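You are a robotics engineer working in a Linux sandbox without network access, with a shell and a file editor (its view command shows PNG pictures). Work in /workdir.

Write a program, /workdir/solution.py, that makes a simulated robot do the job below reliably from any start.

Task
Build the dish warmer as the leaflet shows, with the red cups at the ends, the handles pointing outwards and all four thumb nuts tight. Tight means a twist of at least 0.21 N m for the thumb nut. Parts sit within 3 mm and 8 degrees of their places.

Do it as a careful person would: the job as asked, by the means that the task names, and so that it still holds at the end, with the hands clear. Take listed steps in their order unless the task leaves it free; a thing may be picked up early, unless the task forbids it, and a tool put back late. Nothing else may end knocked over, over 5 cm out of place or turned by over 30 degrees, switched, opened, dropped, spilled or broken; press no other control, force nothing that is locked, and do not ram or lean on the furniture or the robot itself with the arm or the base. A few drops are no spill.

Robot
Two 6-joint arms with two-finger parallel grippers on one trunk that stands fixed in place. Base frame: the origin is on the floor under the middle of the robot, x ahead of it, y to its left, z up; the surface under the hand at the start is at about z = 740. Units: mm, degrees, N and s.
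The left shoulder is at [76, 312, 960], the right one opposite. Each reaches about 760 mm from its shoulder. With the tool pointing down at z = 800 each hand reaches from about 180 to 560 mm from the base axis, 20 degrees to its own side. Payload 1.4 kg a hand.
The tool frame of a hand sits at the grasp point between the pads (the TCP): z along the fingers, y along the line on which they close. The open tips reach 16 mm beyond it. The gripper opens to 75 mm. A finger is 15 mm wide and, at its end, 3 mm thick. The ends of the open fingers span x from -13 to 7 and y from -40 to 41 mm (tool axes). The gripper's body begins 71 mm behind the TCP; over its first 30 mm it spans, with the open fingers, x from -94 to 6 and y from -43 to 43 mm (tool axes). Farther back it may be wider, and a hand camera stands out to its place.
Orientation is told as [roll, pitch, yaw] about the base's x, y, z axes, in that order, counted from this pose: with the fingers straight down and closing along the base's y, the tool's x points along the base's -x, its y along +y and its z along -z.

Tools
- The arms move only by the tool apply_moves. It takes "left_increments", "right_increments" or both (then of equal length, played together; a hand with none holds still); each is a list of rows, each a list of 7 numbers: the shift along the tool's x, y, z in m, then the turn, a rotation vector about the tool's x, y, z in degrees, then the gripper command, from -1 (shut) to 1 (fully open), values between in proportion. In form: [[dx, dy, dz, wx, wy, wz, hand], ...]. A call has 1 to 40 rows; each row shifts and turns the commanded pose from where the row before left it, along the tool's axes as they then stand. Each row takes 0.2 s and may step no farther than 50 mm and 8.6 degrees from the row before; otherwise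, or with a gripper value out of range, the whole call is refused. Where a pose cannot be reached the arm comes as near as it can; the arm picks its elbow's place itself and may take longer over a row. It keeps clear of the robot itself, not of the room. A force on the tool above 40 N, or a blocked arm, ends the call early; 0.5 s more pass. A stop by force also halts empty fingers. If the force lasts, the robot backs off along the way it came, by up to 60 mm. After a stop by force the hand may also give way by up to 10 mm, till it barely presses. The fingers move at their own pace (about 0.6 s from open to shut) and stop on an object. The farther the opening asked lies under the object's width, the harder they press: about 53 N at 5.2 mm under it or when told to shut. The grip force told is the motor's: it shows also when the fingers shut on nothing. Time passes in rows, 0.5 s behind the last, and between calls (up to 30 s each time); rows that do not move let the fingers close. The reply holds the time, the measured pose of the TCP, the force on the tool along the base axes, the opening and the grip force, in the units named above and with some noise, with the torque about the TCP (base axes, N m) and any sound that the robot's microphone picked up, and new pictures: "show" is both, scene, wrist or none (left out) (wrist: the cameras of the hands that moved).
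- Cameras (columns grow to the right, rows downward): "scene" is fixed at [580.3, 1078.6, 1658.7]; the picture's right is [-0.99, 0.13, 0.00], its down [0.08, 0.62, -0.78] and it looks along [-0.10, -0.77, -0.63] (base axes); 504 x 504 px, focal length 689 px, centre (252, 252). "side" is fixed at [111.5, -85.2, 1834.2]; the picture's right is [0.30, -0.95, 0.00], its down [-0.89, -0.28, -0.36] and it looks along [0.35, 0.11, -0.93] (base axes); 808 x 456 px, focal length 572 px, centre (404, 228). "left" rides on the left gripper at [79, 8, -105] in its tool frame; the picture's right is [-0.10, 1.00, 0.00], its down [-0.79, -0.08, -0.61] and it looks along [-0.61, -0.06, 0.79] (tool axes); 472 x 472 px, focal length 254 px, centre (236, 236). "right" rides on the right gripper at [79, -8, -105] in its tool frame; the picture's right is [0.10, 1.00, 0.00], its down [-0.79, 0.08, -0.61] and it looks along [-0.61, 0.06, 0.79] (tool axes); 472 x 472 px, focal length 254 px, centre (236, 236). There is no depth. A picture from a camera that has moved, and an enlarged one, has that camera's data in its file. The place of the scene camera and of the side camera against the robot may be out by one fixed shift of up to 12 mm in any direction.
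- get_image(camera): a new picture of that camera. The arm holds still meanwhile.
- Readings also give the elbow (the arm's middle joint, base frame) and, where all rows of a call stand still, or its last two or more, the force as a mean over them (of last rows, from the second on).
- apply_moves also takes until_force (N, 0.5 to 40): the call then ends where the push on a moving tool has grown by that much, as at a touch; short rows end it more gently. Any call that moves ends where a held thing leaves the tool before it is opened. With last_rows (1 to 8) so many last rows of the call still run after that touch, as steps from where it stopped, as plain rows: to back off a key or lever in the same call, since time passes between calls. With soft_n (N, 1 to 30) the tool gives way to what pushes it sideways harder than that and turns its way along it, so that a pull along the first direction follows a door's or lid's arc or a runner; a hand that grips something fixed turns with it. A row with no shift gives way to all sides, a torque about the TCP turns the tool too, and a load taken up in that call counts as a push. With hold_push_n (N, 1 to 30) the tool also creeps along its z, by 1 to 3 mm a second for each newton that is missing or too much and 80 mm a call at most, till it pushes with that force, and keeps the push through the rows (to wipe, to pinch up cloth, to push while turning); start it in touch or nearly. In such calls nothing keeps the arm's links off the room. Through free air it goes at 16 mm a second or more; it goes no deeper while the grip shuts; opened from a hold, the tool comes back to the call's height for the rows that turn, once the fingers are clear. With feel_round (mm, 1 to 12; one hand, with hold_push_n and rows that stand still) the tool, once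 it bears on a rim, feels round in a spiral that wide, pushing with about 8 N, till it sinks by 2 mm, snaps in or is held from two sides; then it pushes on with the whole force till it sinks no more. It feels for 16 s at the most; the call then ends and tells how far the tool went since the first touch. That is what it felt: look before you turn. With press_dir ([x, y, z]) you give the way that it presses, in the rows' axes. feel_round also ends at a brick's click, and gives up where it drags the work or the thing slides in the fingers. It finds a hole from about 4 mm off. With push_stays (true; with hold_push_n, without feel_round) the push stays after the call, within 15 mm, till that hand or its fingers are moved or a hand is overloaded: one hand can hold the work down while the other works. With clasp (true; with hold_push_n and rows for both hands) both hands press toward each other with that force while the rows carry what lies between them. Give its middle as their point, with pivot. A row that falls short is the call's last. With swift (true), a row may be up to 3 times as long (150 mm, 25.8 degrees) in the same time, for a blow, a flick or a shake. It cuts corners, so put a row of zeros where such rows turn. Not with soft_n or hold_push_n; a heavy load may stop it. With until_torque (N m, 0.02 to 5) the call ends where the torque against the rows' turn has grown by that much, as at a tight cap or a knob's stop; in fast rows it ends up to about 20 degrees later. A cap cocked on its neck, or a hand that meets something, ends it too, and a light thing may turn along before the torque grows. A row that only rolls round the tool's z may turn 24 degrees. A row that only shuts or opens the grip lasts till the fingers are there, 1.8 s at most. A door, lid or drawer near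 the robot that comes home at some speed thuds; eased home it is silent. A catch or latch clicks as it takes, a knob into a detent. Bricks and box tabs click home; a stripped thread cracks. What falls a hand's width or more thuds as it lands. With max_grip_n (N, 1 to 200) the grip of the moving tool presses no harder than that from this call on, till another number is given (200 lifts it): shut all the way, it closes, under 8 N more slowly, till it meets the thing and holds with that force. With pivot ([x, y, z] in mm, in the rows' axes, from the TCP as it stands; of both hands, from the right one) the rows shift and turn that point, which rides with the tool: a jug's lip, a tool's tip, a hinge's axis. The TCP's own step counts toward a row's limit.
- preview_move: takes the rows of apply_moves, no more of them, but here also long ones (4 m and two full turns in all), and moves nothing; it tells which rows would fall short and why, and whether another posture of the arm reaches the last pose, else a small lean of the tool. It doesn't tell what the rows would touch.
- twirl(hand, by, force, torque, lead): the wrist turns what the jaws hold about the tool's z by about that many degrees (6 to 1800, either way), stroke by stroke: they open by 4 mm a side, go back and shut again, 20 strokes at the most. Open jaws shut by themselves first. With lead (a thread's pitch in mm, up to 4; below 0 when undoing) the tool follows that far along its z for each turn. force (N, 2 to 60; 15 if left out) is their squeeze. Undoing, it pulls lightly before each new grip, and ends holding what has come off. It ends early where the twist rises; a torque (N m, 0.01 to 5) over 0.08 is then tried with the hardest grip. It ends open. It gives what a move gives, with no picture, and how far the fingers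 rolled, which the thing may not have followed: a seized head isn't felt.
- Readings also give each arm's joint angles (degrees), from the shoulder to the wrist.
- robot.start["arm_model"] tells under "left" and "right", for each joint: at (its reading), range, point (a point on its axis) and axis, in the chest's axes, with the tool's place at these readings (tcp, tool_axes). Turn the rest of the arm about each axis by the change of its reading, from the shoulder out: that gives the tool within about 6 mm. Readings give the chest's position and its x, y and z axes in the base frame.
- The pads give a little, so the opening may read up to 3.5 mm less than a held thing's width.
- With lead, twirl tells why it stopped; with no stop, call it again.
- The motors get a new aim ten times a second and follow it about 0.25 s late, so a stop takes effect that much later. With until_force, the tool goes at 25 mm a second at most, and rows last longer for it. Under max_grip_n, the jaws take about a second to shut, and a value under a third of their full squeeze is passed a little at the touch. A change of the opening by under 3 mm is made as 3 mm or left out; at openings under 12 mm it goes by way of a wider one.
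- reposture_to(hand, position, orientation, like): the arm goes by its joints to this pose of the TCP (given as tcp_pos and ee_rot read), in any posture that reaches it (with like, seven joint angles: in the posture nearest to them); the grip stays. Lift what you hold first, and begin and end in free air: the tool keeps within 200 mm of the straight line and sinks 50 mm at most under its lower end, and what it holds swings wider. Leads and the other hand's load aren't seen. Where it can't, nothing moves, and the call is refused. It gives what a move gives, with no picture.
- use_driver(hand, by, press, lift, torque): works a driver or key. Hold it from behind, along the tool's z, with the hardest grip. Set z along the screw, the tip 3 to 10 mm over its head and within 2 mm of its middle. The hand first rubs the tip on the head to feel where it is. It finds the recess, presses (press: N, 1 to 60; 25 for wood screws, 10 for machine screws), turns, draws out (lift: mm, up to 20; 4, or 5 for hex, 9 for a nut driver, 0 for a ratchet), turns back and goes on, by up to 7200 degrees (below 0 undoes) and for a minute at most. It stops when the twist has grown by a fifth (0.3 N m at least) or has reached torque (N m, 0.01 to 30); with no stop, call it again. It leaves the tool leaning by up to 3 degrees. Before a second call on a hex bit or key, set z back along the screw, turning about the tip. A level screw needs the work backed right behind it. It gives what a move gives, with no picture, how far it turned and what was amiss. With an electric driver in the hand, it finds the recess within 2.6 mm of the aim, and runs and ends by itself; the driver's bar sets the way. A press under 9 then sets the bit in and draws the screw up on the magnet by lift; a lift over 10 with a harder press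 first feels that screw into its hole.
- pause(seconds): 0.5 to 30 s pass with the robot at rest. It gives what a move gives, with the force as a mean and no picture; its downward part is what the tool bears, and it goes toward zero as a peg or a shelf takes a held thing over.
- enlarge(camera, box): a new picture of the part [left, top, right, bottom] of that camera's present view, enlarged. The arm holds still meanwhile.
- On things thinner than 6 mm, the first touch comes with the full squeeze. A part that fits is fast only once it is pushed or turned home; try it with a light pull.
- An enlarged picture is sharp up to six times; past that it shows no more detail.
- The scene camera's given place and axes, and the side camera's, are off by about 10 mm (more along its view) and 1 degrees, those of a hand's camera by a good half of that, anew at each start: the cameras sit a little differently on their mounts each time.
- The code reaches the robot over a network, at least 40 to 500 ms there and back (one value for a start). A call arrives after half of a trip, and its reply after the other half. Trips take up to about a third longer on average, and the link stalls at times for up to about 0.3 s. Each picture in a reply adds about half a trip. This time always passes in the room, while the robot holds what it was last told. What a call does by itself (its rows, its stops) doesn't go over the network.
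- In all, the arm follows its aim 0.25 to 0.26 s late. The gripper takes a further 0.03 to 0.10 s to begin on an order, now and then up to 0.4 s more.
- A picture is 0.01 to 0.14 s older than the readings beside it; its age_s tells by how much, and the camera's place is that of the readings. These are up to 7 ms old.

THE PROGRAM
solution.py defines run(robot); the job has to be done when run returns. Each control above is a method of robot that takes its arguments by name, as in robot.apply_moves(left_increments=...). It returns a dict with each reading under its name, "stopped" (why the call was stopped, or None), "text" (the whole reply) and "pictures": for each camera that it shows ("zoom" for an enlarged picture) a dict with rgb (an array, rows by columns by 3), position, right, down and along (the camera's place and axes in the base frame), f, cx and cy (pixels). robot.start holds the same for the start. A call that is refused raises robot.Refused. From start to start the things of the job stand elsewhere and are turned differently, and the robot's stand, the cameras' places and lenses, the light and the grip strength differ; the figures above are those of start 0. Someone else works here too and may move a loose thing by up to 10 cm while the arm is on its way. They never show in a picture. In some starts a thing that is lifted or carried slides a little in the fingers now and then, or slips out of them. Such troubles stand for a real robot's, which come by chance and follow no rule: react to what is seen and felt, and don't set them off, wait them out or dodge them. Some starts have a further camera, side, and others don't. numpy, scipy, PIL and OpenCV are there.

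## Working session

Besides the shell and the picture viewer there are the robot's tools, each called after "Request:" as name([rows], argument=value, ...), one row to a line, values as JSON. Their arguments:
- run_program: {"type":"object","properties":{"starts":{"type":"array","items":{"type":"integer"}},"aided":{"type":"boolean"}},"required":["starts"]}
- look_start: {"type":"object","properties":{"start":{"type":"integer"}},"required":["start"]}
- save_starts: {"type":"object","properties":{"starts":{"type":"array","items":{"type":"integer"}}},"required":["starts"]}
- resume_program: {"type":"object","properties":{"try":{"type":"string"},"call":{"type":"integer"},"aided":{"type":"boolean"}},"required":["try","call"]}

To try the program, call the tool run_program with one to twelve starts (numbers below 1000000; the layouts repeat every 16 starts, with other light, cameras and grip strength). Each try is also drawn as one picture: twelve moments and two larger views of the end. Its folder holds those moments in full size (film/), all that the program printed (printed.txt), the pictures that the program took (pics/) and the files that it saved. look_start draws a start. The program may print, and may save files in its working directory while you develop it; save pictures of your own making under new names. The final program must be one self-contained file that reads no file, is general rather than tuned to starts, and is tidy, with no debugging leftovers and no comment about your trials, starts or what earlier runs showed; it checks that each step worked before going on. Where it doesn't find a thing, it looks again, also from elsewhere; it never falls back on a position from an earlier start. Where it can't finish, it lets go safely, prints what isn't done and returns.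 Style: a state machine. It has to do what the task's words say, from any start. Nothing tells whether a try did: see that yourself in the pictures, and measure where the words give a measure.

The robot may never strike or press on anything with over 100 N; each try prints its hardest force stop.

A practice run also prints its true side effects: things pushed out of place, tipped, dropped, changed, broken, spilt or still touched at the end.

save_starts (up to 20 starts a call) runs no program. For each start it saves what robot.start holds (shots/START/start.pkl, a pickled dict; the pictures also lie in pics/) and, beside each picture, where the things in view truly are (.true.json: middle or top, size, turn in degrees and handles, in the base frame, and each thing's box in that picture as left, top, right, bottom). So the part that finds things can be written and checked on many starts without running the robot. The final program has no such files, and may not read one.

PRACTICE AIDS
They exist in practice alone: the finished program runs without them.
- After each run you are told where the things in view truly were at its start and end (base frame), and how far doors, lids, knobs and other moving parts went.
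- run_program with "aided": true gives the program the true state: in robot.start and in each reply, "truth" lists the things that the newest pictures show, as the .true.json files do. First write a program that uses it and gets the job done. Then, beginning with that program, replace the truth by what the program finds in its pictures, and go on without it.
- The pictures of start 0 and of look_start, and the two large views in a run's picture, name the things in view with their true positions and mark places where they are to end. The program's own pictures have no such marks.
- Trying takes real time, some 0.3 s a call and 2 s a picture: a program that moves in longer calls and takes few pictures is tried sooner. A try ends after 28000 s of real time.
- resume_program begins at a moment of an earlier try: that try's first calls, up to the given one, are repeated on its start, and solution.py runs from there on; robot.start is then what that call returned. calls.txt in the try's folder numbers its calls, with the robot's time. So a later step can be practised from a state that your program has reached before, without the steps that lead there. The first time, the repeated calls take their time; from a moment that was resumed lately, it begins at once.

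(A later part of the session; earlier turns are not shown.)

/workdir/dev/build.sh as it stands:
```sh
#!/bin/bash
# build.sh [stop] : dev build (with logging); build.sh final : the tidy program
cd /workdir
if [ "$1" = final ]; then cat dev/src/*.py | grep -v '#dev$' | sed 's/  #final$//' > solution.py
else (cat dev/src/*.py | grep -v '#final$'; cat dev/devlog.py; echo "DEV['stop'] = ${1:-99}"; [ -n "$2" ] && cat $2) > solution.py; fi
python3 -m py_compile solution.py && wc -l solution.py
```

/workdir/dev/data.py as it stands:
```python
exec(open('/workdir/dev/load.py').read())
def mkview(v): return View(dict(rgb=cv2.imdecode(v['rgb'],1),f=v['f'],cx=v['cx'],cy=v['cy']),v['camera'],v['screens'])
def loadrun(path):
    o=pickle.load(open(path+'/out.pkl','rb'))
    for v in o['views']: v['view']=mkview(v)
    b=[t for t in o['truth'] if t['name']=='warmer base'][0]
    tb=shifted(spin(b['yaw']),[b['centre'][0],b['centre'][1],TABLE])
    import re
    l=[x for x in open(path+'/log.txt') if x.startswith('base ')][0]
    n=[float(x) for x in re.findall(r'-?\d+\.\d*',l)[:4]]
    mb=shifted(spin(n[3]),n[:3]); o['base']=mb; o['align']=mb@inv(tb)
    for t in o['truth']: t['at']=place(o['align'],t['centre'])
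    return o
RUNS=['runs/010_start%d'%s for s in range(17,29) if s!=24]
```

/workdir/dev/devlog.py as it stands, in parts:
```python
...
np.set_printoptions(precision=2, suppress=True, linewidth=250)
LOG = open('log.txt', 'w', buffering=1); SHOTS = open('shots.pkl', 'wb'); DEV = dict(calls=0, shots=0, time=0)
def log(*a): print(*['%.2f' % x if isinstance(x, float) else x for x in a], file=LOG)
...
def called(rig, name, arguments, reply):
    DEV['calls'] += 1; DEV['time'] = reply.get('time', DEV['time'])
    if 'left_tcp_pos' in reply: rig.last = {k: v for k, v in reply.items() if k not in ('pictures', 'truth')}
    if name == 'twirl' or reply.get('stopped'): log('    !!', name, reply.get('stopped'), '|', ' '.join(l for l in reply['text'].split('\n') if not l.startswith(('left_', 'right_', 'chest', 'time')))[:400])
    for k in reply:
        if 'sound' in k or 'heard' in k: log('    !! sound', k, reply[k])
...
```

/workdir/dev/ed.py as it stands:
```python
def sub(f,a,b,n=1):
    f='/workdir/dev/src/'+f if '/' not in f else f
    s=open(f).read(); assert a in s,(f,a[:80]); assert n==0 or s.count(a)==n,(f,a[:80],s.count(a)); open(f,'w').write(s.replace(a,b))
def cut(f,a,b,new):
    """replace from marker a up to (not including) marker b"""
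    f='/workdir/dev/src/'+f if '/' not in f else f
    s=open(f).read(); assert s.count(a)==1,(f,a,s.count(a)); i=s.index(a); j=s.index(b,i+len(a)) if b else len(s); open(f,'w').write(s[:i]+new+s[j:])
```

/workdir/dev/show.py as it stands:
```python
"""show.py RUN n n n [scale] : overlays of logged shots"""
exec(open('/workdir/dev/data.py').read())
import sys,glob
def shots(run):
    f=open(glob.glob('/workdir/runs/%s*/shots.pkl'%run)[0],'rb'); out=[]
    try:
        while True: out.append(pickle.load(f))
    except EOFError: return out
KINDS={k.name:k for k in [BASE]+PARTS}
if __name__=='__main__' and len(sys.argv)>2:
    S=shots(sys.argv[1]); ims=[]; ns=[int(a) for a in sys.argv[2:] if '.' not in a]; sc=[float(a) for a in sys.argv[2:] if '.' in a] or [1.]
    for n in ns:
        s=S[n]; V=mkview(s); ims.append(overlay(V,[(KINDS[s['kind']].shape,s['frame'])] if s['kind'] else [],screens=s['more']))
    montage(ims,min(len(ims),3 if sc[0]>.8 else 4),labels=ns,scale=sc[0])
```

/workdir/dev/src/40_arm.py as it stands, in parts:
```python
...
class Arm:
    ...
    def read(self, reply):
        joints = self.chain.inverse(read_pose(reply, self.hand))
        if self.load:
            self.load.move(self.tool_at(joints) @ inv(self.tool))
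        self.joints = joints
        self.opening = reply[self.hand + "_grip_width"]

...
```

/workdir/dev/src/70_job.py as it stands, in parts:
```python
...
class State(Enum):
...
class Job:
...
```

```bash
cd /workdir; grep -v -E "^    (left|right) .*free" runs/012*/log.txt | cut -c1-210 | head -120
```

```text
== CALIBRATE call 0 t 0 cpu 0.43
fingers 0.96 [-3.51 -3.46  5.  ]
fingers 0.97 [-3.19 -3.39  4.28]
fingers 0.95 [ 2.63  2.24 10.67]
fingers 0.97 [ 2.85  2.22 10.11]
find base [(0.75, np.float64(1.0)), (0.47, np.float64(0.99)), (0.55, np.float64(1.0)), (0.42, np.float64(0.93)), (0.55, np.float64(1.0)), (0.4, np.float64(0.95))] #0
  sight 1 sup 0.84 seen 0.93 [ 0.41  0.89 -1.27  1.09  0.32  0.58]
  sight 1 sup 0.82 seen 0.90 [-1.09  0.7   0.37  0.02  0.2  -0.14]
  sight 1 sup 0.83 seen 1.00 [ 2.81  1.71 -0.44 -0.01 -0.3   0.21]
  sight 1 sup 0.82 seen 1.00 [ 0.5   0.06 -0.13  0.12 -0.24  0.03]
  sight 1 sup 0.81 seen 1.00 [ 0.42 -0.49 -0.22 -0.21 -0.15  0.18]
  sight 1 sup 0.83 seen 0.96 [-1.01  0.03  1.4  -0.24  0.43  0.29]
  sight 1 sup 0.81 seen 1.00 [ 0.96 -0.19 -0.39 -0.17 -0.21 -0.04]
find base [(0.71, np.float64(0.72)), (0.53, np.float64(0.67)), (0.45, np.float64(0.83)), (0.33, np.float64(0.66)), (0.54, np.float64(0.67)), (0.69, np.float64(0.7))] #1
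  sight 1 sup 0.80 seen 0.76 [-1.76  4.28  2.58  0.58 -0.36  0.19]
  sight 1 sup 0.83 seen 0.83 [ 0.93  0.22 -1.03 -0.6  -0.03  0.06]
  sight 1 sup 0.83 seen 0.77 [ 3.12 -1.19  0.27  0.08 -0.08 -0.1 ]
  sight 1 sup 0.85 seen 0.89 [ 0.34 -2.31 -1.67  0.07  0.14 -0.28]
  sight 1 sup 0.80 seen 0.93 [ 0.06 -0.46  1.76 -0.04  0.11  0.17]
  sight 1 sup 0.82 seen 0.91 [-0.03  0.13 -0.08  0.39  0.08 -0.22]
  sight 1 sup 0.83 seen 0.99 [-0.38  0.72  2.23  0.26 -0.03  0.09]
base [459.66  75.3  740.  ] -3.70 rms 0.67 [ 0.54  0.13  0.15 -2.32  0.62  1.38 -0.26  0.28 -0.1  -0.09 -0.46 -0.07  2.88  2.3  -5.23 -0.46  0.28 -0.19] [ -0.68   0.29  -0.04  -0.62  -0.36  -1.14   0.26  -0.28 
== SURVEY call 45 t 93.50 cpu 7.36
  found board 0.74 [589. 331. 748.] tilt 0 head -1
  found board 0.72 [ 574. -324.  748.] tilt 0 head 4
  found snuffer 0.84 [ 566. -401.  760.] tilt 0 head -0
  found handle 0.82 [ 600. -222.  753.] tilt 0 head -87
  found pillar 0.81 [677. 514. 750.] tilt 90 head -5
  found tea light 0.80 [599. 225. 756.] tilt 0 head -0
  found tea light 0.80 [601. 296. 756.] tilt 0 head 0
  found thumb nut 0.78 [ 506. -419.  755.] tilt 0 head 0
  found tea light 0.77 [603. 438. 756.] tilt 0 head -0
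  found thumb nut 0.77 [ 494. -238.  755.] tilt 0 head 1
  found blue cup 0.77 [530. 438. 758.] tilt 0 head 0
  found thumb nut 0.77 [ 510. -376.  755.] tilt 0 head 0
  found red cup 0.76 [529. 367. 758.] tilt 0 head 0
  found red cup 0.76 [529. 297. 758.] tilt 0 head -0
  found thumb nut 0.76 [ 500. -299.  755.] tilt 0 head 0
  found tea light 0.74 [601. 366. 756.] tilt 0 head -0
  found blue cup 0.73 [528. 226. 758.] tilt 0 head -0
  found pillar 0.73 [642. 179. 768.] tilt 0 head 0
  found pillar 0.72 [652. 378. 776.] tilt 0 head -0
  found pillar 0.72 [678. 318. 776.] tilt 0 head 0
  found grid 0.71 [713. -32. 746.] tilt 0 head 89
  found handle 0.70 [ 668. -367.  753.] tilt 7 head -28
== CHOOSE call 64 t 117.80 cpu 30.47
== SHIFT call 64 t 117.80 cpu 30.47
  haul 0.18 [320.   0. 740.] -90.00 height 8.00
    track base sup 0.82 seen 0.87 [-2.14 -1.61 -1.48 -0.2   0.08 -0.21] #14
    track base sup 0.79 seen 0.38 [ 1.75 -0.46 -0.1   0.1  -0.04 -0.08] #15
    left 4 touch miss [ 0.35 -0.37  0.82 -0.2  -0.09 -0.06] lead [ 0.43  1.01  0.94 -0.73  0.14  0.02] F [0.8, 1.4, 2.9] w 22.00
    right 4 touch miss [ 0.21  1.35  0.42  0.15 -0.22  0.07] lead [-0.04  1.75  0.65 -0.57 -0.79 -0.71] F [1.8, 0.3, 3.0] w 22.00
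    gripped [7.4, 7.4] 8
    left 2 touch miss [-1.77  0.16 -6.5   0.07  0.49 -0.02] lead [ 0.03 -3.13 -2.72  2.18 -1.49 -0.16] F [-2.2, 1.5, -14.9] w 7.80
    right 2 touch miss [-0.8  -0.25 -3.71 -0.33  0.23  0.03] lead [-0.01 -4.3  -3.05 -0.65 -0.99  0.04] F [-3.8, -2.5, -11.6] w 7.40
    weight (array([ 0.03, -3.13, -2.72,  2.18, -1.49, -0.16]), array([-0.  , -1.46, -1.  ,  0.29, -1.66, -0.07])) (array([-0.01, -4.3 , -3.05, -0.65, -0.99,  0.04]), array([ 0.  , -3.21, -2.01, -1.4 , -0.76,  0
    left 1 touch miss [-1.76  0.86 -6.51  0.22  0.49 -0.01] lead [ 0.07 -3.11 -2.73  2.1  -0.81 -0.11] F [-2.4, 1.3, -15.5] w 7.80
    right 1 touch miss [-1.   -0.65 -3.71 -0.23  0.33  0.07] lead [ 0.06 -4.24 -2.28 -1.5  -1.55  0.6 ] F [-0.7, -0.2, -11.3] w 7.40
    weight (array([ 0.07, -3.11, -2.73,  2.1 , -0.81, -0.11]), array([ 0.  , -1.46, -1.  ,  0.29, -1.64, -0.07])) (array([ 0.06, -4.24, -2.28, -1.5 , -1.55,  0.6 ]), array([ 0.  , -3.21, -2.01, -1.4 , -0.78,  0
    left 48 touch miss [ 0.34  1.22 -5.86 -0.54 -0.68  3.05] lead [ 0.98 -0.59 -3.64  3.77  0.45 -3.3 ] F [-7.4, 4.2, -11.2] w 7.80
    right 48 touch miss [14.52 -1.77 -5.57  0.91  2.02  2.74] lead [ 4.08  0.91 -3.11  7.86  4.27  9.99] F [2.8, -8.9, -6.5] w 7.40
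    weight (array([ 0.98, -0.59, -3.64,  3.77,  0.45, -3.3 ]), array([ 0.  , -1.67, -0.94,  0.54,  0.22,  0.03])) (array([ 4.08,  0.91, -3.11,  7.86,  4.27,  9.99]), array([-0.  , -1.29, -1.05,  0.01,  3.05, -0
    left 2 touch miss [ 0.84  1.42  4.96 -0.53 -0.82  3.15] lead [ 1.02  0.46 -2.55  1.78  1.18 -3.36] F [-1.6, 1.4, -9.0] w 7.40
    right 2 touch miss [14.01 -1.86  5.43  0.92  2.02  2.54] lead [ 4.02  2.6  -1.96  4.82  5.74  9.64] F [2.8, -9.5, -6.5] w 7.40
    weight (array([ 1.02,  0.46, -2.55,  1.78,  1.18, -3.36]), array([-0.  , -1.67, -0.95,  0.53,  0.22,  0.03])) (array([ 4.02,  2.6 , -1.96,  4.82,  5.74,  9.64]), array([ 0.  , -1.29, -1.05,  0.02,  3.05, -0
    track base sup 0.82 seen 0.95 [11.38  0.57 -0.35  0.02 -0.18  3.71] #16
== CHOOSE call 80 t 178.50 cpu 31.08
  plan red cup left 0.01 direct [529.3  297.16 758.  ] lean 0/0 put [337.5   91.17 778.4 ]
== PICK call 80 t 178.50 cpu 31.36
    track red cup sup 0.88 seen 0.91 [-5.93  0.8  -0.99 -0.18  0.01  0.01] #17
    left 5 touch miss [-11.15  11.79   8.8   -0.43  -0.86   3.46] lead [ 2.73  5.89 -8.15  3.86  0.52 -3.33] F [-9.4, -1.4, 1.7] w 60.50
    left 4 touch miss [-12.04  12.61   8.28  -0.33  -0.75   3.47] lead [ 2.81  5.93 -8.34  3.91  1.25 -3.26] F [-7.2, -0.9, 1.5] w 60.50
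    left 4 touch miss [-11.85  12.21   8.59  -0.33  -0.75   3.47] lead [ 2.75  5.93 -8.26  3.84  1.25 -3.31] F [-9.6, -0.9, 0.7] w 60.50
SETBACK the fingers do not get down round the red cup
== RECOVER call 87 t 197.40 cpu 31.50
== GIVE_UP call 87 t 197.40 cpu 31.50
```

```bash
cd /workdir; tail -12 runs/012*/log.txt | head -7 | cut -c1-200; tail -8 runs/012*/calls.txt | cut -c1-260; ls runs/012*/film; python3 dev/show.py 012 16 17 12
```

```text
  plan red cup left 0.01 direct [529.3  297.16 758.  ] lean 0/0 put [337.5   91.17 778.4 ]
== PICK call 80 t 178.50 cpu 31.36
    right 9 free miss [27.02  3.14  7.27  0.88  2.01  2.56] lead [-3.41 -5.08  8.34 -2.64 -0.91 -1.  ] F [-5.9, 2.8, -4.0] w 17.70
    left 17 free miss [-16.62  16.59  10.6   -0.17  -0.16   4.36] lead [ 2.09  6.36 -9.14  3.11  0.97 -1.29] F [-8.9, -1.1, 0.3] w 60.50
    track red cup sup 0.88 seen 0.91 [-5.93  0.8  -0.99 -0.18  0.01  0.01] #17
    left 6 free miss [-13.55  16.73   5.54  -0.06  -0.45   4.57] lead [ 2.72  5.33 -5.96  2.22  0.91 -3.12] F [-1.2, 0.3, 2.7] w 60.50
    left 5 touch miss [-11.15  11.79   8.8   -0.43  -0.86   3.46] lead [ 2.73  5.89 -8.15  3.86  0.52 -3.33] F [-9.4, -1.4, 1.7] w 60.50
80 178.8 s get_image
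81 182.5 s apply_moves
82 187.3 s apply_moves
83 187.7 s enlarge
84 190.5 s apply_moves
85 192.9 s apply_moves
86 195.2 s apply_moves
87 197.4 s apply_moves
00_0s.png
01_11s.png
02_24s.png
03_39s.png
04_52s.png
05_66s.png
06_93s.png
07_105s.png
08_118s.png
09_153s.png
10_178s.png
11_198s.png
```

View /tmp/v.png

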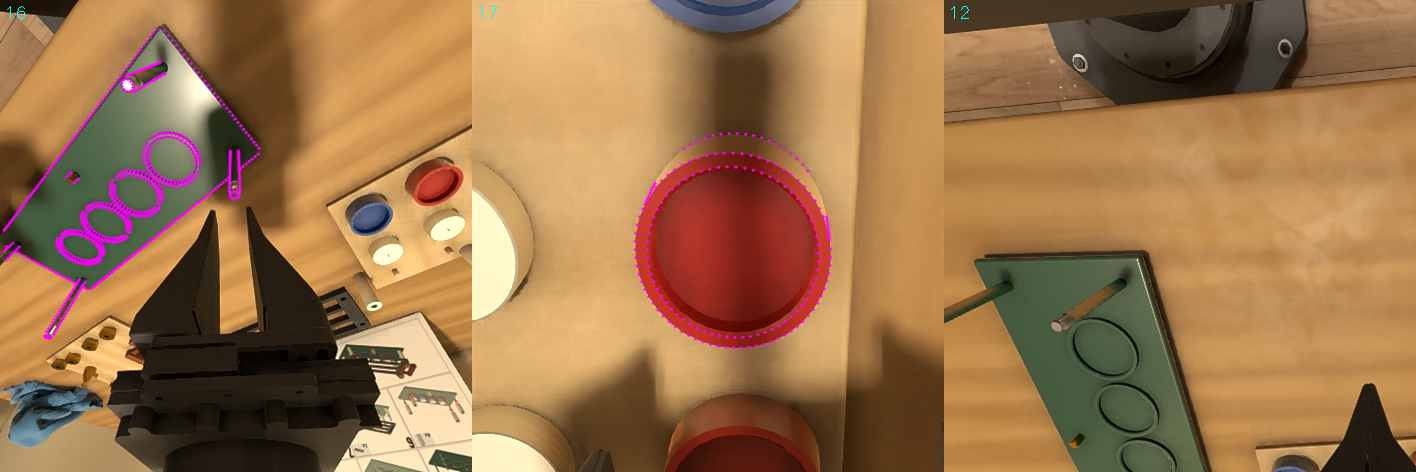

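```bash
cd /workdir; cat > /tmp/e.py <<'E'
exec(open('/workdir/dev/ed.py').read())
sub('dev/devlog.py',"""    if name == 'twirl' or reply.get('stopped'): log(""","""    rest = [l for l in reply['text'].split('\\n') if not l.startswith(('left_', 'right_', 'chest', 'time'))]
    if name not in ('enlarge', 'get_image'): TEXT.write('%d %s %s\\n' % (DEV['calls'], name, rest))
    if name == 'twirl' or reply.get('stopped'): log(""")
sub('dev/devlog.py',"DEV = dict","TEXT = open('text.txt', 'w', buffering=1); DEV = dict")
E
python3 /tmp/e.py; cat > /tmp/x.py <<'E'
Job.pick = lambda self: State.DONE
E
dev/build.sh 4 /tmp/x.py; ls runs/012*/*.pkl; ls runs/012*/state0064.pkl > dev/resume.txt; sed -i 's#^#/workdir/#' dev/resume.txt
```

```text
1972 solution.py
runs/012_start21/shots.pkl
runs/012_start21/state0045.pkl
runs/012_start21/state0064.pkl
runs/012_start21/state0080.pkl
```

Request:
resume_program(try="012_start21", call=64)

```text
start 21: the program ran to its end; ended at 159 s after 18 calls; force stops 0; side effects: none; picture: runs/013_start21/film.png
truly, at the start (base frame, mm): warmer base middle [452.0, 79.0, 792.0], turned -3.0 degrees; top grid middle [703.0, 0.0, 746.0], turned -90.0 degrees; candle cup middle [514.0, 370.0, 758.0], turned -90.0 degrees; tea light middle [586.0, 440.0, 756.0], turned -90.0 degrees; candle cup middle [514.0, 440.0, 758.0], turned -90.0 degrees; tea light middle [586.0, 370.0, 756.0], turned -90.0 degrees; candle cup middle [514.0, 230.0, 758.0], turned -90.0 degrees; tea light middle [586.0, 300.0, 756.0], turned -90.0 degrees; candle cup middle [514.0, 300.0, 758.0], turned -90.0 degrees; tea light middle [586.0, 230.0, 756.0], turned -90.0 degrees; china pillar middle [668.0, 519.0, 749.0], turned -6.0 degrees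; china pillar middle [636.0, 382.0, 775.0], turned -51.0 degrees; china pillar middle [661.0, 322.0, 775.0], turned 100.0 degrees; china pillar middle [636.0, 183.0, 767.0], turned 160.0 degrees; wooden handle middle [594.0, -235.0, 756.0], turned -86.0 degrees; wooden handle middle [679.0, -368.0, 755.0], turned -28.0 degrees
truly, at the end (base frame, mm): warmer base middle [324.0, 3.0, 792.0], turned -87.0 degrees; top grid middle [703.0, 0.0, 746.0], turned -90.0 degrees; candle cup middle [514.0, 370.0, 758.0], turned -90.0 degrees; tea light middle [586.0, 440.0, 756.0], turned -90.0 degrees; candle cup middle [514.0, 440.0, 758.0], turned -90.0 degrees; tea light middle [586.0, 370.0, 756.0], turned -90.0 degrees; candle cup middle [514.0, 230.0, 758.0], turned -90.0 degrees; tea light middle [586.0, 300.0, 756.0], turned -90.0 degrees; candle cup middle [514.0, 300.0, 758.0], turned -90.0 degrees; tea light middle [586.0, 230.0, 756.0], turned -90.0 degrees; china pillar middle [668.0, 519.0, 749.0], turned -6.0 degrees; china pillar middle [636.0, 382.0, 775.0], turned -51.0 degrees; china pillar middle [661.0, 322.0, 775.0], turned 100.0 degrees; china pillar middle [636.0, 183.0, 767.0], turned 160.0 degrees; wooden handle middle [594.0, -235.0, 756.0], turned -86.0 degrees; wooden handle middle [679.0, -368.0, 755.0], turned -28.0 degrees
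```

```bash
cd /workdir; cut -c1-400 runs/013*/text.txt; grep -E "miss|CRASH|Error" runs/013*/log.txt | cut -c1-170 | tail -12
```

```text
65 apply_moves ["left joints allow a turn about the tool's z of: [200.0, -40.0]"]
66 apply_moves ["right joints allow a turn about the tool's z of: [130.0, -100.0]"]
69 apply_moves ["left joints allow a turn about the tool's z of: [200.0, -40.0]", "right joints allow a turn about the tool's z of: [130.0, -110.0]"]
70 apply_moves ["left joints allow a turn about the tool's z of: [200.0, -40.0]", "right joints allow a turn about the tool's z of: [130.0, -100.0]"]
71 apply_moves ["left joints allow a turn about the tool's z of: [200.0, -40.0]", "right joints allow a turn about the tool's z of: [130.0, -100.0]"]
72 apply_moves ["left joints allow a turn about the tool's z of: [200.0, -40.0]", "right joints allow a turn about the tool's z of: [130.0, -100.0]"]
73 apply_moves ["left joints allow a turn about the tool's z of: [200.0, -40.0]", "right joints allow a turn about the tool's z of: [130.0, -100.0]"]
74 apply_moves ["left joints allow a turn about the tool's z of: [200.0, -40.0]", "right joints allow a turn about the tool's z of: [130.0, -100.0]"]
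75 apply_moves ["left joints allow a turn about the tool's z of: [200.0, -40.0]", "right joints allow a turn about the tool's z of: [130.0, -100.0]"]
76 apply_moves ["left joints allow a turn about the tool's z of: [120.0, -120.0]", "right joints allow a turn about the tool's z of: [50.0, -190.0]"]
77 apply_moves ["right hand out of reach, approached as far as the arm can: row 8 (row 8: the arm would meet the robot's body; short by 12.0 mm and 2.0 degrees)", "left joints allow a turn about the tool's z of: [110.0, -130.0]", "right joints allow a turn about the tool's z of: [20.0, 0.0]"]
78 apply_moves ["right hand out of reach, approached as far as the arm can: row 1 (row 1: the arm would meet the robot's body; short by 17.0 mm and 4.0 degrees)", "left joints allow a turn about the tool's z of: [110.0, -130.0]", "right joints allow a turn about the tool's z of: [20.0, 0.0]"]
79 apply_moves ["left joints allow a turn about the tool's z of: [110.0, -130.0]", "right joints allow a turn about the tool's z of: [30.0, -220.0]"]
80 apply_moves ["left joints allow a turn about the tool's z of: [110.0, -130.0]", "right joints allow a turn about the tool's z of: [30.0, -220.0]"]
81 apply_moves ["left joints allow a turn about the tool's z of: [110.0, -130.0]", "right joints allow a turn about the tool's z of: [40.0, -210.0]"]
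    left 1 touch miss [-1.87  1.45  0.63  0.22  0.47  0.14] lead [ 0.09  0.1   1.    0.31 -0.78  0.64] F [2.0, -1.2, 0.9] w 22.00
    right 1 touch miss [-1.11  1.06 -0.79 -0.07  0.12  0.11] lead [-0.08  0.43 -0.27 -0.97 -0.05  0.02] F [-1.9, -1.5, 0.9] w 22.00
    left 2 touch miss [-0.03  1.46 -6.04  0.28  0.14  0.1 ] lead [ 0.13 -3.03 -2.65  2.25 -1.89 -0.13] F [-2.0, 0.1, -14.8] w 7.40
    right 2 touch miss [-0.6   0.15 -4.51 -0.31  0.11  0.16] lead [-0.02 -4.38 -3.22 -0.38 -0.9   0.27] F [-2.1, -1.1, -11.1] w 7.80
    left 1 touch miss [-0.75  0.75 -5.77  0.29  0.28 -0.11] lead [ 0.24 -3.07 -2.54  2.05 -2.58 -0.08] F [-1.2, 1.4, -13.8] w 7.40
    right 1 touch miss [-1.   -0.15 -4.61 -0.28  0.29  0.1 ] lead [ 0.   -4.35 -2.36 -0.51 -1.62  0.87] F [1.7, 0.2, -11.4] w 7.80
    left 48 touch miss [ 1.67  1.31 -5.43 -0.69 -0.71  2.96] lead [ 0.99 -0.78 -3.34  3.68  0.54 -3.07] F [-7.4, 4.1, -12.6] w 7.80
    right 48 touch miss [12.43 -0.45 -5.89  1.19  2.46  2.58] lead [ 3.86  0.79 -2.99  7.24  4.7   9.66] F [2.2, -9.6, -7.1] w 7.80
    left 2 touch miss [ 2.97  0.9   5.53 -0.8  -1.    2.86] lead [ 0.99  0.27 -2.19  0.94  1.25 -2.96] F [-1.5, 2.2, -9.3] w 7.80
    right 2 touch miss [11.92 -0.54  5.1   1.2   2.46  2.38] lead [ 3.8   2.48 -0.1   4.22  6.27  9.31] F [2.2, -10.0, -6.2] w 7.80
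    left 5 free miss [-3.4   4.72  3.07 -0.02  0.19  3.6 ] lead [ 0.82  0.26 -1.95  0.58 -0.01 -2.88] F [-1.1, -0.1, -3.8] w 17.70
    right 5 free miss [20.27 11.8  16.96  1.19 -0.56  3.54] lead [ 1.95 -0.84  3.01  2.5   0.74  6.29] F [-0.6, -0.2, -2.8] w 17.70
```

```bash
cd /workdir && wc -l dev/src/* && cat dev/build.sh && cat dev/src/10_math.py dev/src/20_shape.py
```

```text
   97 dev/src/10_math.py
  162 dev/src/20_shape.py
  107 dev/src/25_parts.py
   36 dev/src/27_hand.py
  212 dev/src/30_view.py
  103 dev/src/33_kinds.py
  155 dev/src/35_find.py
  273 dev/src/40_arm.py
   56 dev/src/45_calib.py
   52 dev/src/50_move.py
  223 dev/src/60_plan.py
  450 dev/src/70_job.py
 1926 total
#!/bin/bash
# build.sh [stop] : dev build (with logging); build.sh final : the tidy program
cd /workdir
if [ "$1" = final ]; then cat dev/src/*.py | grep -v '#dev$' | sed 's/  #final$//' > solution.py
else (cat dev/src/*.py | grep -v '#final$'; cat dev/devlog.py; echo "DEV['stop'] = ${1:-99}"; [ -n "$2" ] && cat $2) > solution.py; fi
python3 -m py_compile solution.py && wc -l solution.py
"""Builds the dish warmer of the leaflet with two arms.

Units are mm and degrees, and a pose is a 4 x 4 matrix in the robot's base frame. The file goes
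from geometry over vision, arm control and planning to the job itself, which is a state machine.
"""
import itertools
from dataclasses import dataclass, replace
from enum import Enum, auto
from functools import cached_property, lru_cache

import cv2
import numpy as np
from scipy.optimize import least_squares
from scipy.spatial import ConvexHull
from scipy.spatial.transform import Rotation

# ---------------------------------------------------------------- poses

X, Y, Z = np.eye(3)
RAD = np.pi / 180
TABLE = 740.0
HANDS = ("left", "right")
DOWN = np.diag([-1.0, 1.0, -1.0])


def unit(v):
    return v / np.maximum(np.linalg.norm(v, axis=-1, keepdims=True), 1e-9)


def rot(vector):
    """Rotation matrices of rotation vectors."""
    matrices = Rotation.from_rotvec(np.reshape(vector, (-1, 3)) * RAD).as_matrix()
    return matrices.reshape(np.shape(vector) + (3,))


def rotvec(matrix):
    return Rotation.from_matrix(matrix).as_rotvec() / RAD


def pose(position=(0, 0, 0), rotation=np.eye(3)):
    """One pose, or a stack of them."""
    position, rotation = np.asarray(position, float), np.asarray(rotation, float)
    out = np.zeros(np.broadcast_shapes(position.shape[:-1], rotation.shape[:-2]) + (4, 4))
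    out[..., :3, :3], out[..., :3, 3], out[..., 3, 3] = rotation, position, 1
    return out


def spin(angle, axis=Z):
    return pose(rotation=rot(np.multiply.outer(angle, axis)))


def inv(frame):
    return np.linalg.inv(frame)


def place(frame, points):
    """Points given in a frame (or a stack of frames), in that frame's parent."""
    return np.asarray(points, float) @ np.swapaxes(frame[..., :3, :3], -1, -2) + (
        frame[..., None, :3, 3] if np.ndim(points) > 1 else frame[..., :3, 3])


def nudged(frame, step):
    """The frame shifted by step[:3] and turned about its own origin by step[3:]."""
    return pose(frame[:3, 3] + step[..., :3], rot(step[..., 3:]) @ frame[:3, :3])


def shifted(frame, shift):
    return pose(frame[..., :3, 3] + shift, frame[..., :3, :3])


def gap(frame, other):
    """The step that nudges the frame onto the other one."""
    turn = rotvec(other[..., :3, :3] @ np.swapaxes(frame[..., :3, :3], -1, -2))
    return np.concatenate([other[..., :3, 3] - frame[..., :3, 3], turn], -1)


def angle(a, b):
    return np.degrees(np.arccos(np.clip(np.sum(unit(a) * unit(b), -1), -1, 1)))


def swing(a, b):
    """The shortest rotation vector that turns direction a onto direction b."""
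    return unit(np.cross(a, b)) * angle(a, b)


def heading(frame):
    return np.degrees(np.arctan2(frame[1, 0], frame[0, 0]))


def wrap(degrees):
    return (degrees + 180) % 360 - 180


def spread(across, up, tilt, turn):
    """Covariance of a pose from its standard deviations."""
    return np.diag(np.square([across, across, up, tilt, tilt, turn], dtype=float))


# ---------------------------------------------------------------- shapes

PLANES = 14
NOTHING = np.zeros((0, PLANES, 4))


def hull(points):
    """The convex solid round the points, as rows [n, d] with n.x + d <= 0 inside."""
    planes = np.unique(ConvexHull(points).equations.round(5) + 0.0, axis=0)
    return np.resize(planes, (PLANES, 4))


def corners(low, high):
    return np.array(list(itertools.product(*zip(low, high))), float)


def disc(radius, z, count=12):
    turn = np.arange(count) * 2 * np.pi / count
    return np.c_[radius * np.cos(turn), radius * np.sin(turn), np.full(count, z)]


def clearance(points, radii, solids, enough, floor=TABLE):
    """How far each ball stays from the solids and the table, counted up to enough."""
    radii = np.broadcast_to(radii, points.shape[:-1])
    out = np.minimum(points[..., 2] - radii - floor, enough).ravel()
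    balls = np.c_[points.reshape(-1, 3), radii.ravel()].astype(np.float32)
    box = np.c_[corners(balls[:, :3].min(0), balls[:, :3].max(0)), np.ones(8)]
    apart = (solids @ box.T > enough + radii.max()).all(2).any(1)
    for solid in solids[~apart].astype(np.float32):
        near, close, far = np.arange(len(balls)), balls, -np.inf
        for plane in solid[np.argsort(-solid[:, :3] @ balls[0, :3] - solid[:, 3])]:
            far = np.maximum(far, close @ np.append(plane[:3], np.float32(-1)) + plane[3])
            keep = far < enough
            near, close, far = near[keep], close[keep], far[keep]
            if not len(near):
                break
        out[near] = np.minimum(out[near], far)
    return out.reshape(radii.shape)


def hidden(points, eye, solids, shrink=0.0):
    """Whether a solid stands between the eye and each of the points."""
    if not len(solids) or not len(points):
        return np.zeros(len(points), bool)
    ends = solids @ np.c_[np.vstack([eye, corners(points.min(0), points.max(0))]), np.ones(9)].T
    planes = solids[~(ends > 0).all(2).any(1)].reshape(-1, 4)
    if not len(planes):
        return np.zeros(len(points), bool)
    at_point = (points @ planes[:, :3].T + planes[:, 3] + shrink).reshape(len(points), -1, PLANES)
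    slope = (planes[:, :3] @ eye + planes[:, 3] + shrink).reshape(-1, PLANES) - at_point
    cut = -at_point / np.where(slope == 0, 1e-9, slope)
    enter = np.where(slope < 0, cut, 0).max(-1)
    leave = np.where(slope >= 0, cut, 1).min(-1)
    return ((leave - enter) * np.linalg.norm(eye - points, axis=1)[:, None] > 1.5).any(-1)


class Shape:
    """A rigid thing: the edges that a camera sees of it and the convex solids that it fills."""

    def __init__(self, pitch):
        self.pitch = pitch
        self.edges = np.zeros((0, 15))    # point, tangent, both faces, bevel, shading, weight
        self.flanks = np.zeros((0, 6))    # point on an upright axis, radius, its slope, weight
        self.solids = NOTHING
        self.skin = np.zeros((0, 3))      # the corners of the solids
        self.core = np.zeros((0, 3))      # points well inside them

    def _stations(self, length):
        count = max(1, round(length / self.pitch))
        return (np.arange(count) + 0.5) / count

    def edge(self, points, tangent, face, other, bevel=0.0, shading=0, weight=1.0):
        """Shading is 1 where the first face looks brighter than the other, -1 where darker."""
        columns = [np.broadcast_to(v, points.shape) for v in (points, tangent, face, other)]
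        rest = np.tile([bevel, shading, weight], (len(points), 1))
        self.edges = np.vstack([self.edges, np.hstack(columns + [rest])])

    def line(self, start, end, face, other, **looks):
        start, way = np.array(start, float), np.subtract(end, start)
        self.edge(start + np.outer(self._stations(np.linalg.norm(way)), way), unit(way),
                  face, other, **looks)

    def circle(self, centre, radius, face, other, **looks):
        """The faces are given by their outward and upward parts."""
        out = disc(1, 0, max(12, len(self._stations(2 * np.pi * radius))))
        self.edge(centre + radius * out, np.cross(Z, out), unit(face[0] * out + face[1] * Z),
                  unit(other[0] * out + other[1] * Z), **looks)

    def flank(self, foot, radius, top, top_radius, weight=1.0):
        """The smooth side of an upright cone or cylinder."""
        height = top - foot[2]
        self.flanks = np.vstack([self.flanks] + [
            [*(foot + s * height * Z), radius + s * (top_radius - radius),
             (top_radius - radius) / height, weight] for s in self._stations(height)])

    def solid(self, points):
        self.solids = np.concatenate([self.solids, hull(points)[None]])
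        self.skin = np.vstack([self.skin, points])
        middle = np.mean(points, 0)
        self.core = np.vstack([self.core, middle, middle + 0.7 * (points[::len(points) // 8] - middle)])

    def drum(self, centre, radius, low, high, top_radius=None):
        self.solid(np.vstack([disc(radius, low), disc(top_radius or radius, high)]) + centre)

    def bar(self, low, high, bevel, along=(0, 1, 2), **looks):
        """A box, with its edges along the given axes."""
        self.solid(corners(low, high))
        for axis in along:
            b, c = (axis + 1) % 3, (axis + 2) % 3
            for sb, sc in itertools.product((-1, 1), repeat=2):
                start = np.array(low, float)
                start[b], start[c] = (high if sb > 0 else low)[b], (high if sc > 0 else low)[c]
                end = start.copy()
                start[axis], end[axis] = low[axis] + bevel, high[axis] - bevel
                self.line(start, end, sb * np.eye(3)[b], sc * np.eye(3)[c], bevel=bevel, **looks)

    @cached_property
    def patches(self):
        """Points on the surface, a little way in from its edges, and their normals."""
        point, a, b = self.edges[:, :3], self.edges[:, 6:9], self.edges[:, 9:12]
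        inset, cosine = 1.6 + self.edges[:, 12:13], np.sum(a * b, 1, keepdims=True)
        crease = cosine[:, 0] < 0.9
        out = disc(1, 0)
        flank = self.flanks[:, None, :3] + self.flanks[:, None, 3:4] * out
        return (np.vstack([(point + inset * unit(cosine * a - b))[crease],
                           (point + inset * unit(cosine * b - a))[crease], *flank]),
                np.vstack([a[crease], b[crease], np.tile(out, (len(flank), 1))]))

    def solids_at(self, frame):
        return self.solids @ inv(frame)

    def outline(self, frame, eye):
        """Points, tangents, brighter sides and weights (0 if turned away) of all the edges."""
        eye = place(inv(frame), eye)
        point, tangent, a, b = (self.edges[:, k:k + 3] for k in range(0, 12, 3))
        bevel, shading, weight = self.edges[:, 12:13], self.edges[:, 13:14], self.edges[:, 14]
        core = point - bevel * (a + b)
        sight = unit(eye - core)
        fa, fb = np.sum(a * sight, 1), np.sum(b * sight, 1)
        crease = (fa > 0) & (fb > 0)
        normal = unit(np.where(crease[:, None], a + b, abs(fb)[:, None] * a + abs(fa)[:, None] * b))
        point = core + bevel * normal
        side = np.cross(tangent, sight)
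        first = np.where(fa > 0, np.sum(side * (np.sum(a * b, 1)[:, None] * a - b), 1),
                         np.sum(side * b, 1))
        bright = shading * np.sign(first)[:, None] * side
        weight = weight * (np.maximum(fa, fb) > 0.12) * np.where(
            crease, (np.minimum(fa, fb) > 0.06) / (1 + bevel[:, 0] ** 2), 1)

        centre, radius, slope = self.flanks[:, :3], self.flanks[:, 3], self.flanks[:, 4]
        away = eye - centre
        cosine = (radius + slope * away[:, 2]) / np.maximum(np.hypot(away[:, 0], away[:, 1]), 1e-6)
        turn = np.arctan2(away[:, 1], away[:, 0]) + np.outer([1, -1], np.arccos(cosine.clip(-1, 1)))
        out = np.stack([np.cos(turn), np.sin(turn), 0 * turn], -1)
        point = np.vstack([point, *(centre + radius[:, None] * out)])
        tangent = np.vstack([tangent, *unit(slope[:, None] * out + Z)])
        bright = np.vstack([bright, *(0 * out)])
        weight = np.r_[weight, np.tile(self.flanks[:, 5] * (abs(cosine) < 0.95), 2)]
        rotation = frame[:3, :3].T
        return place(frame, point), tangent @ rotation, bright @ rotation, weight
```

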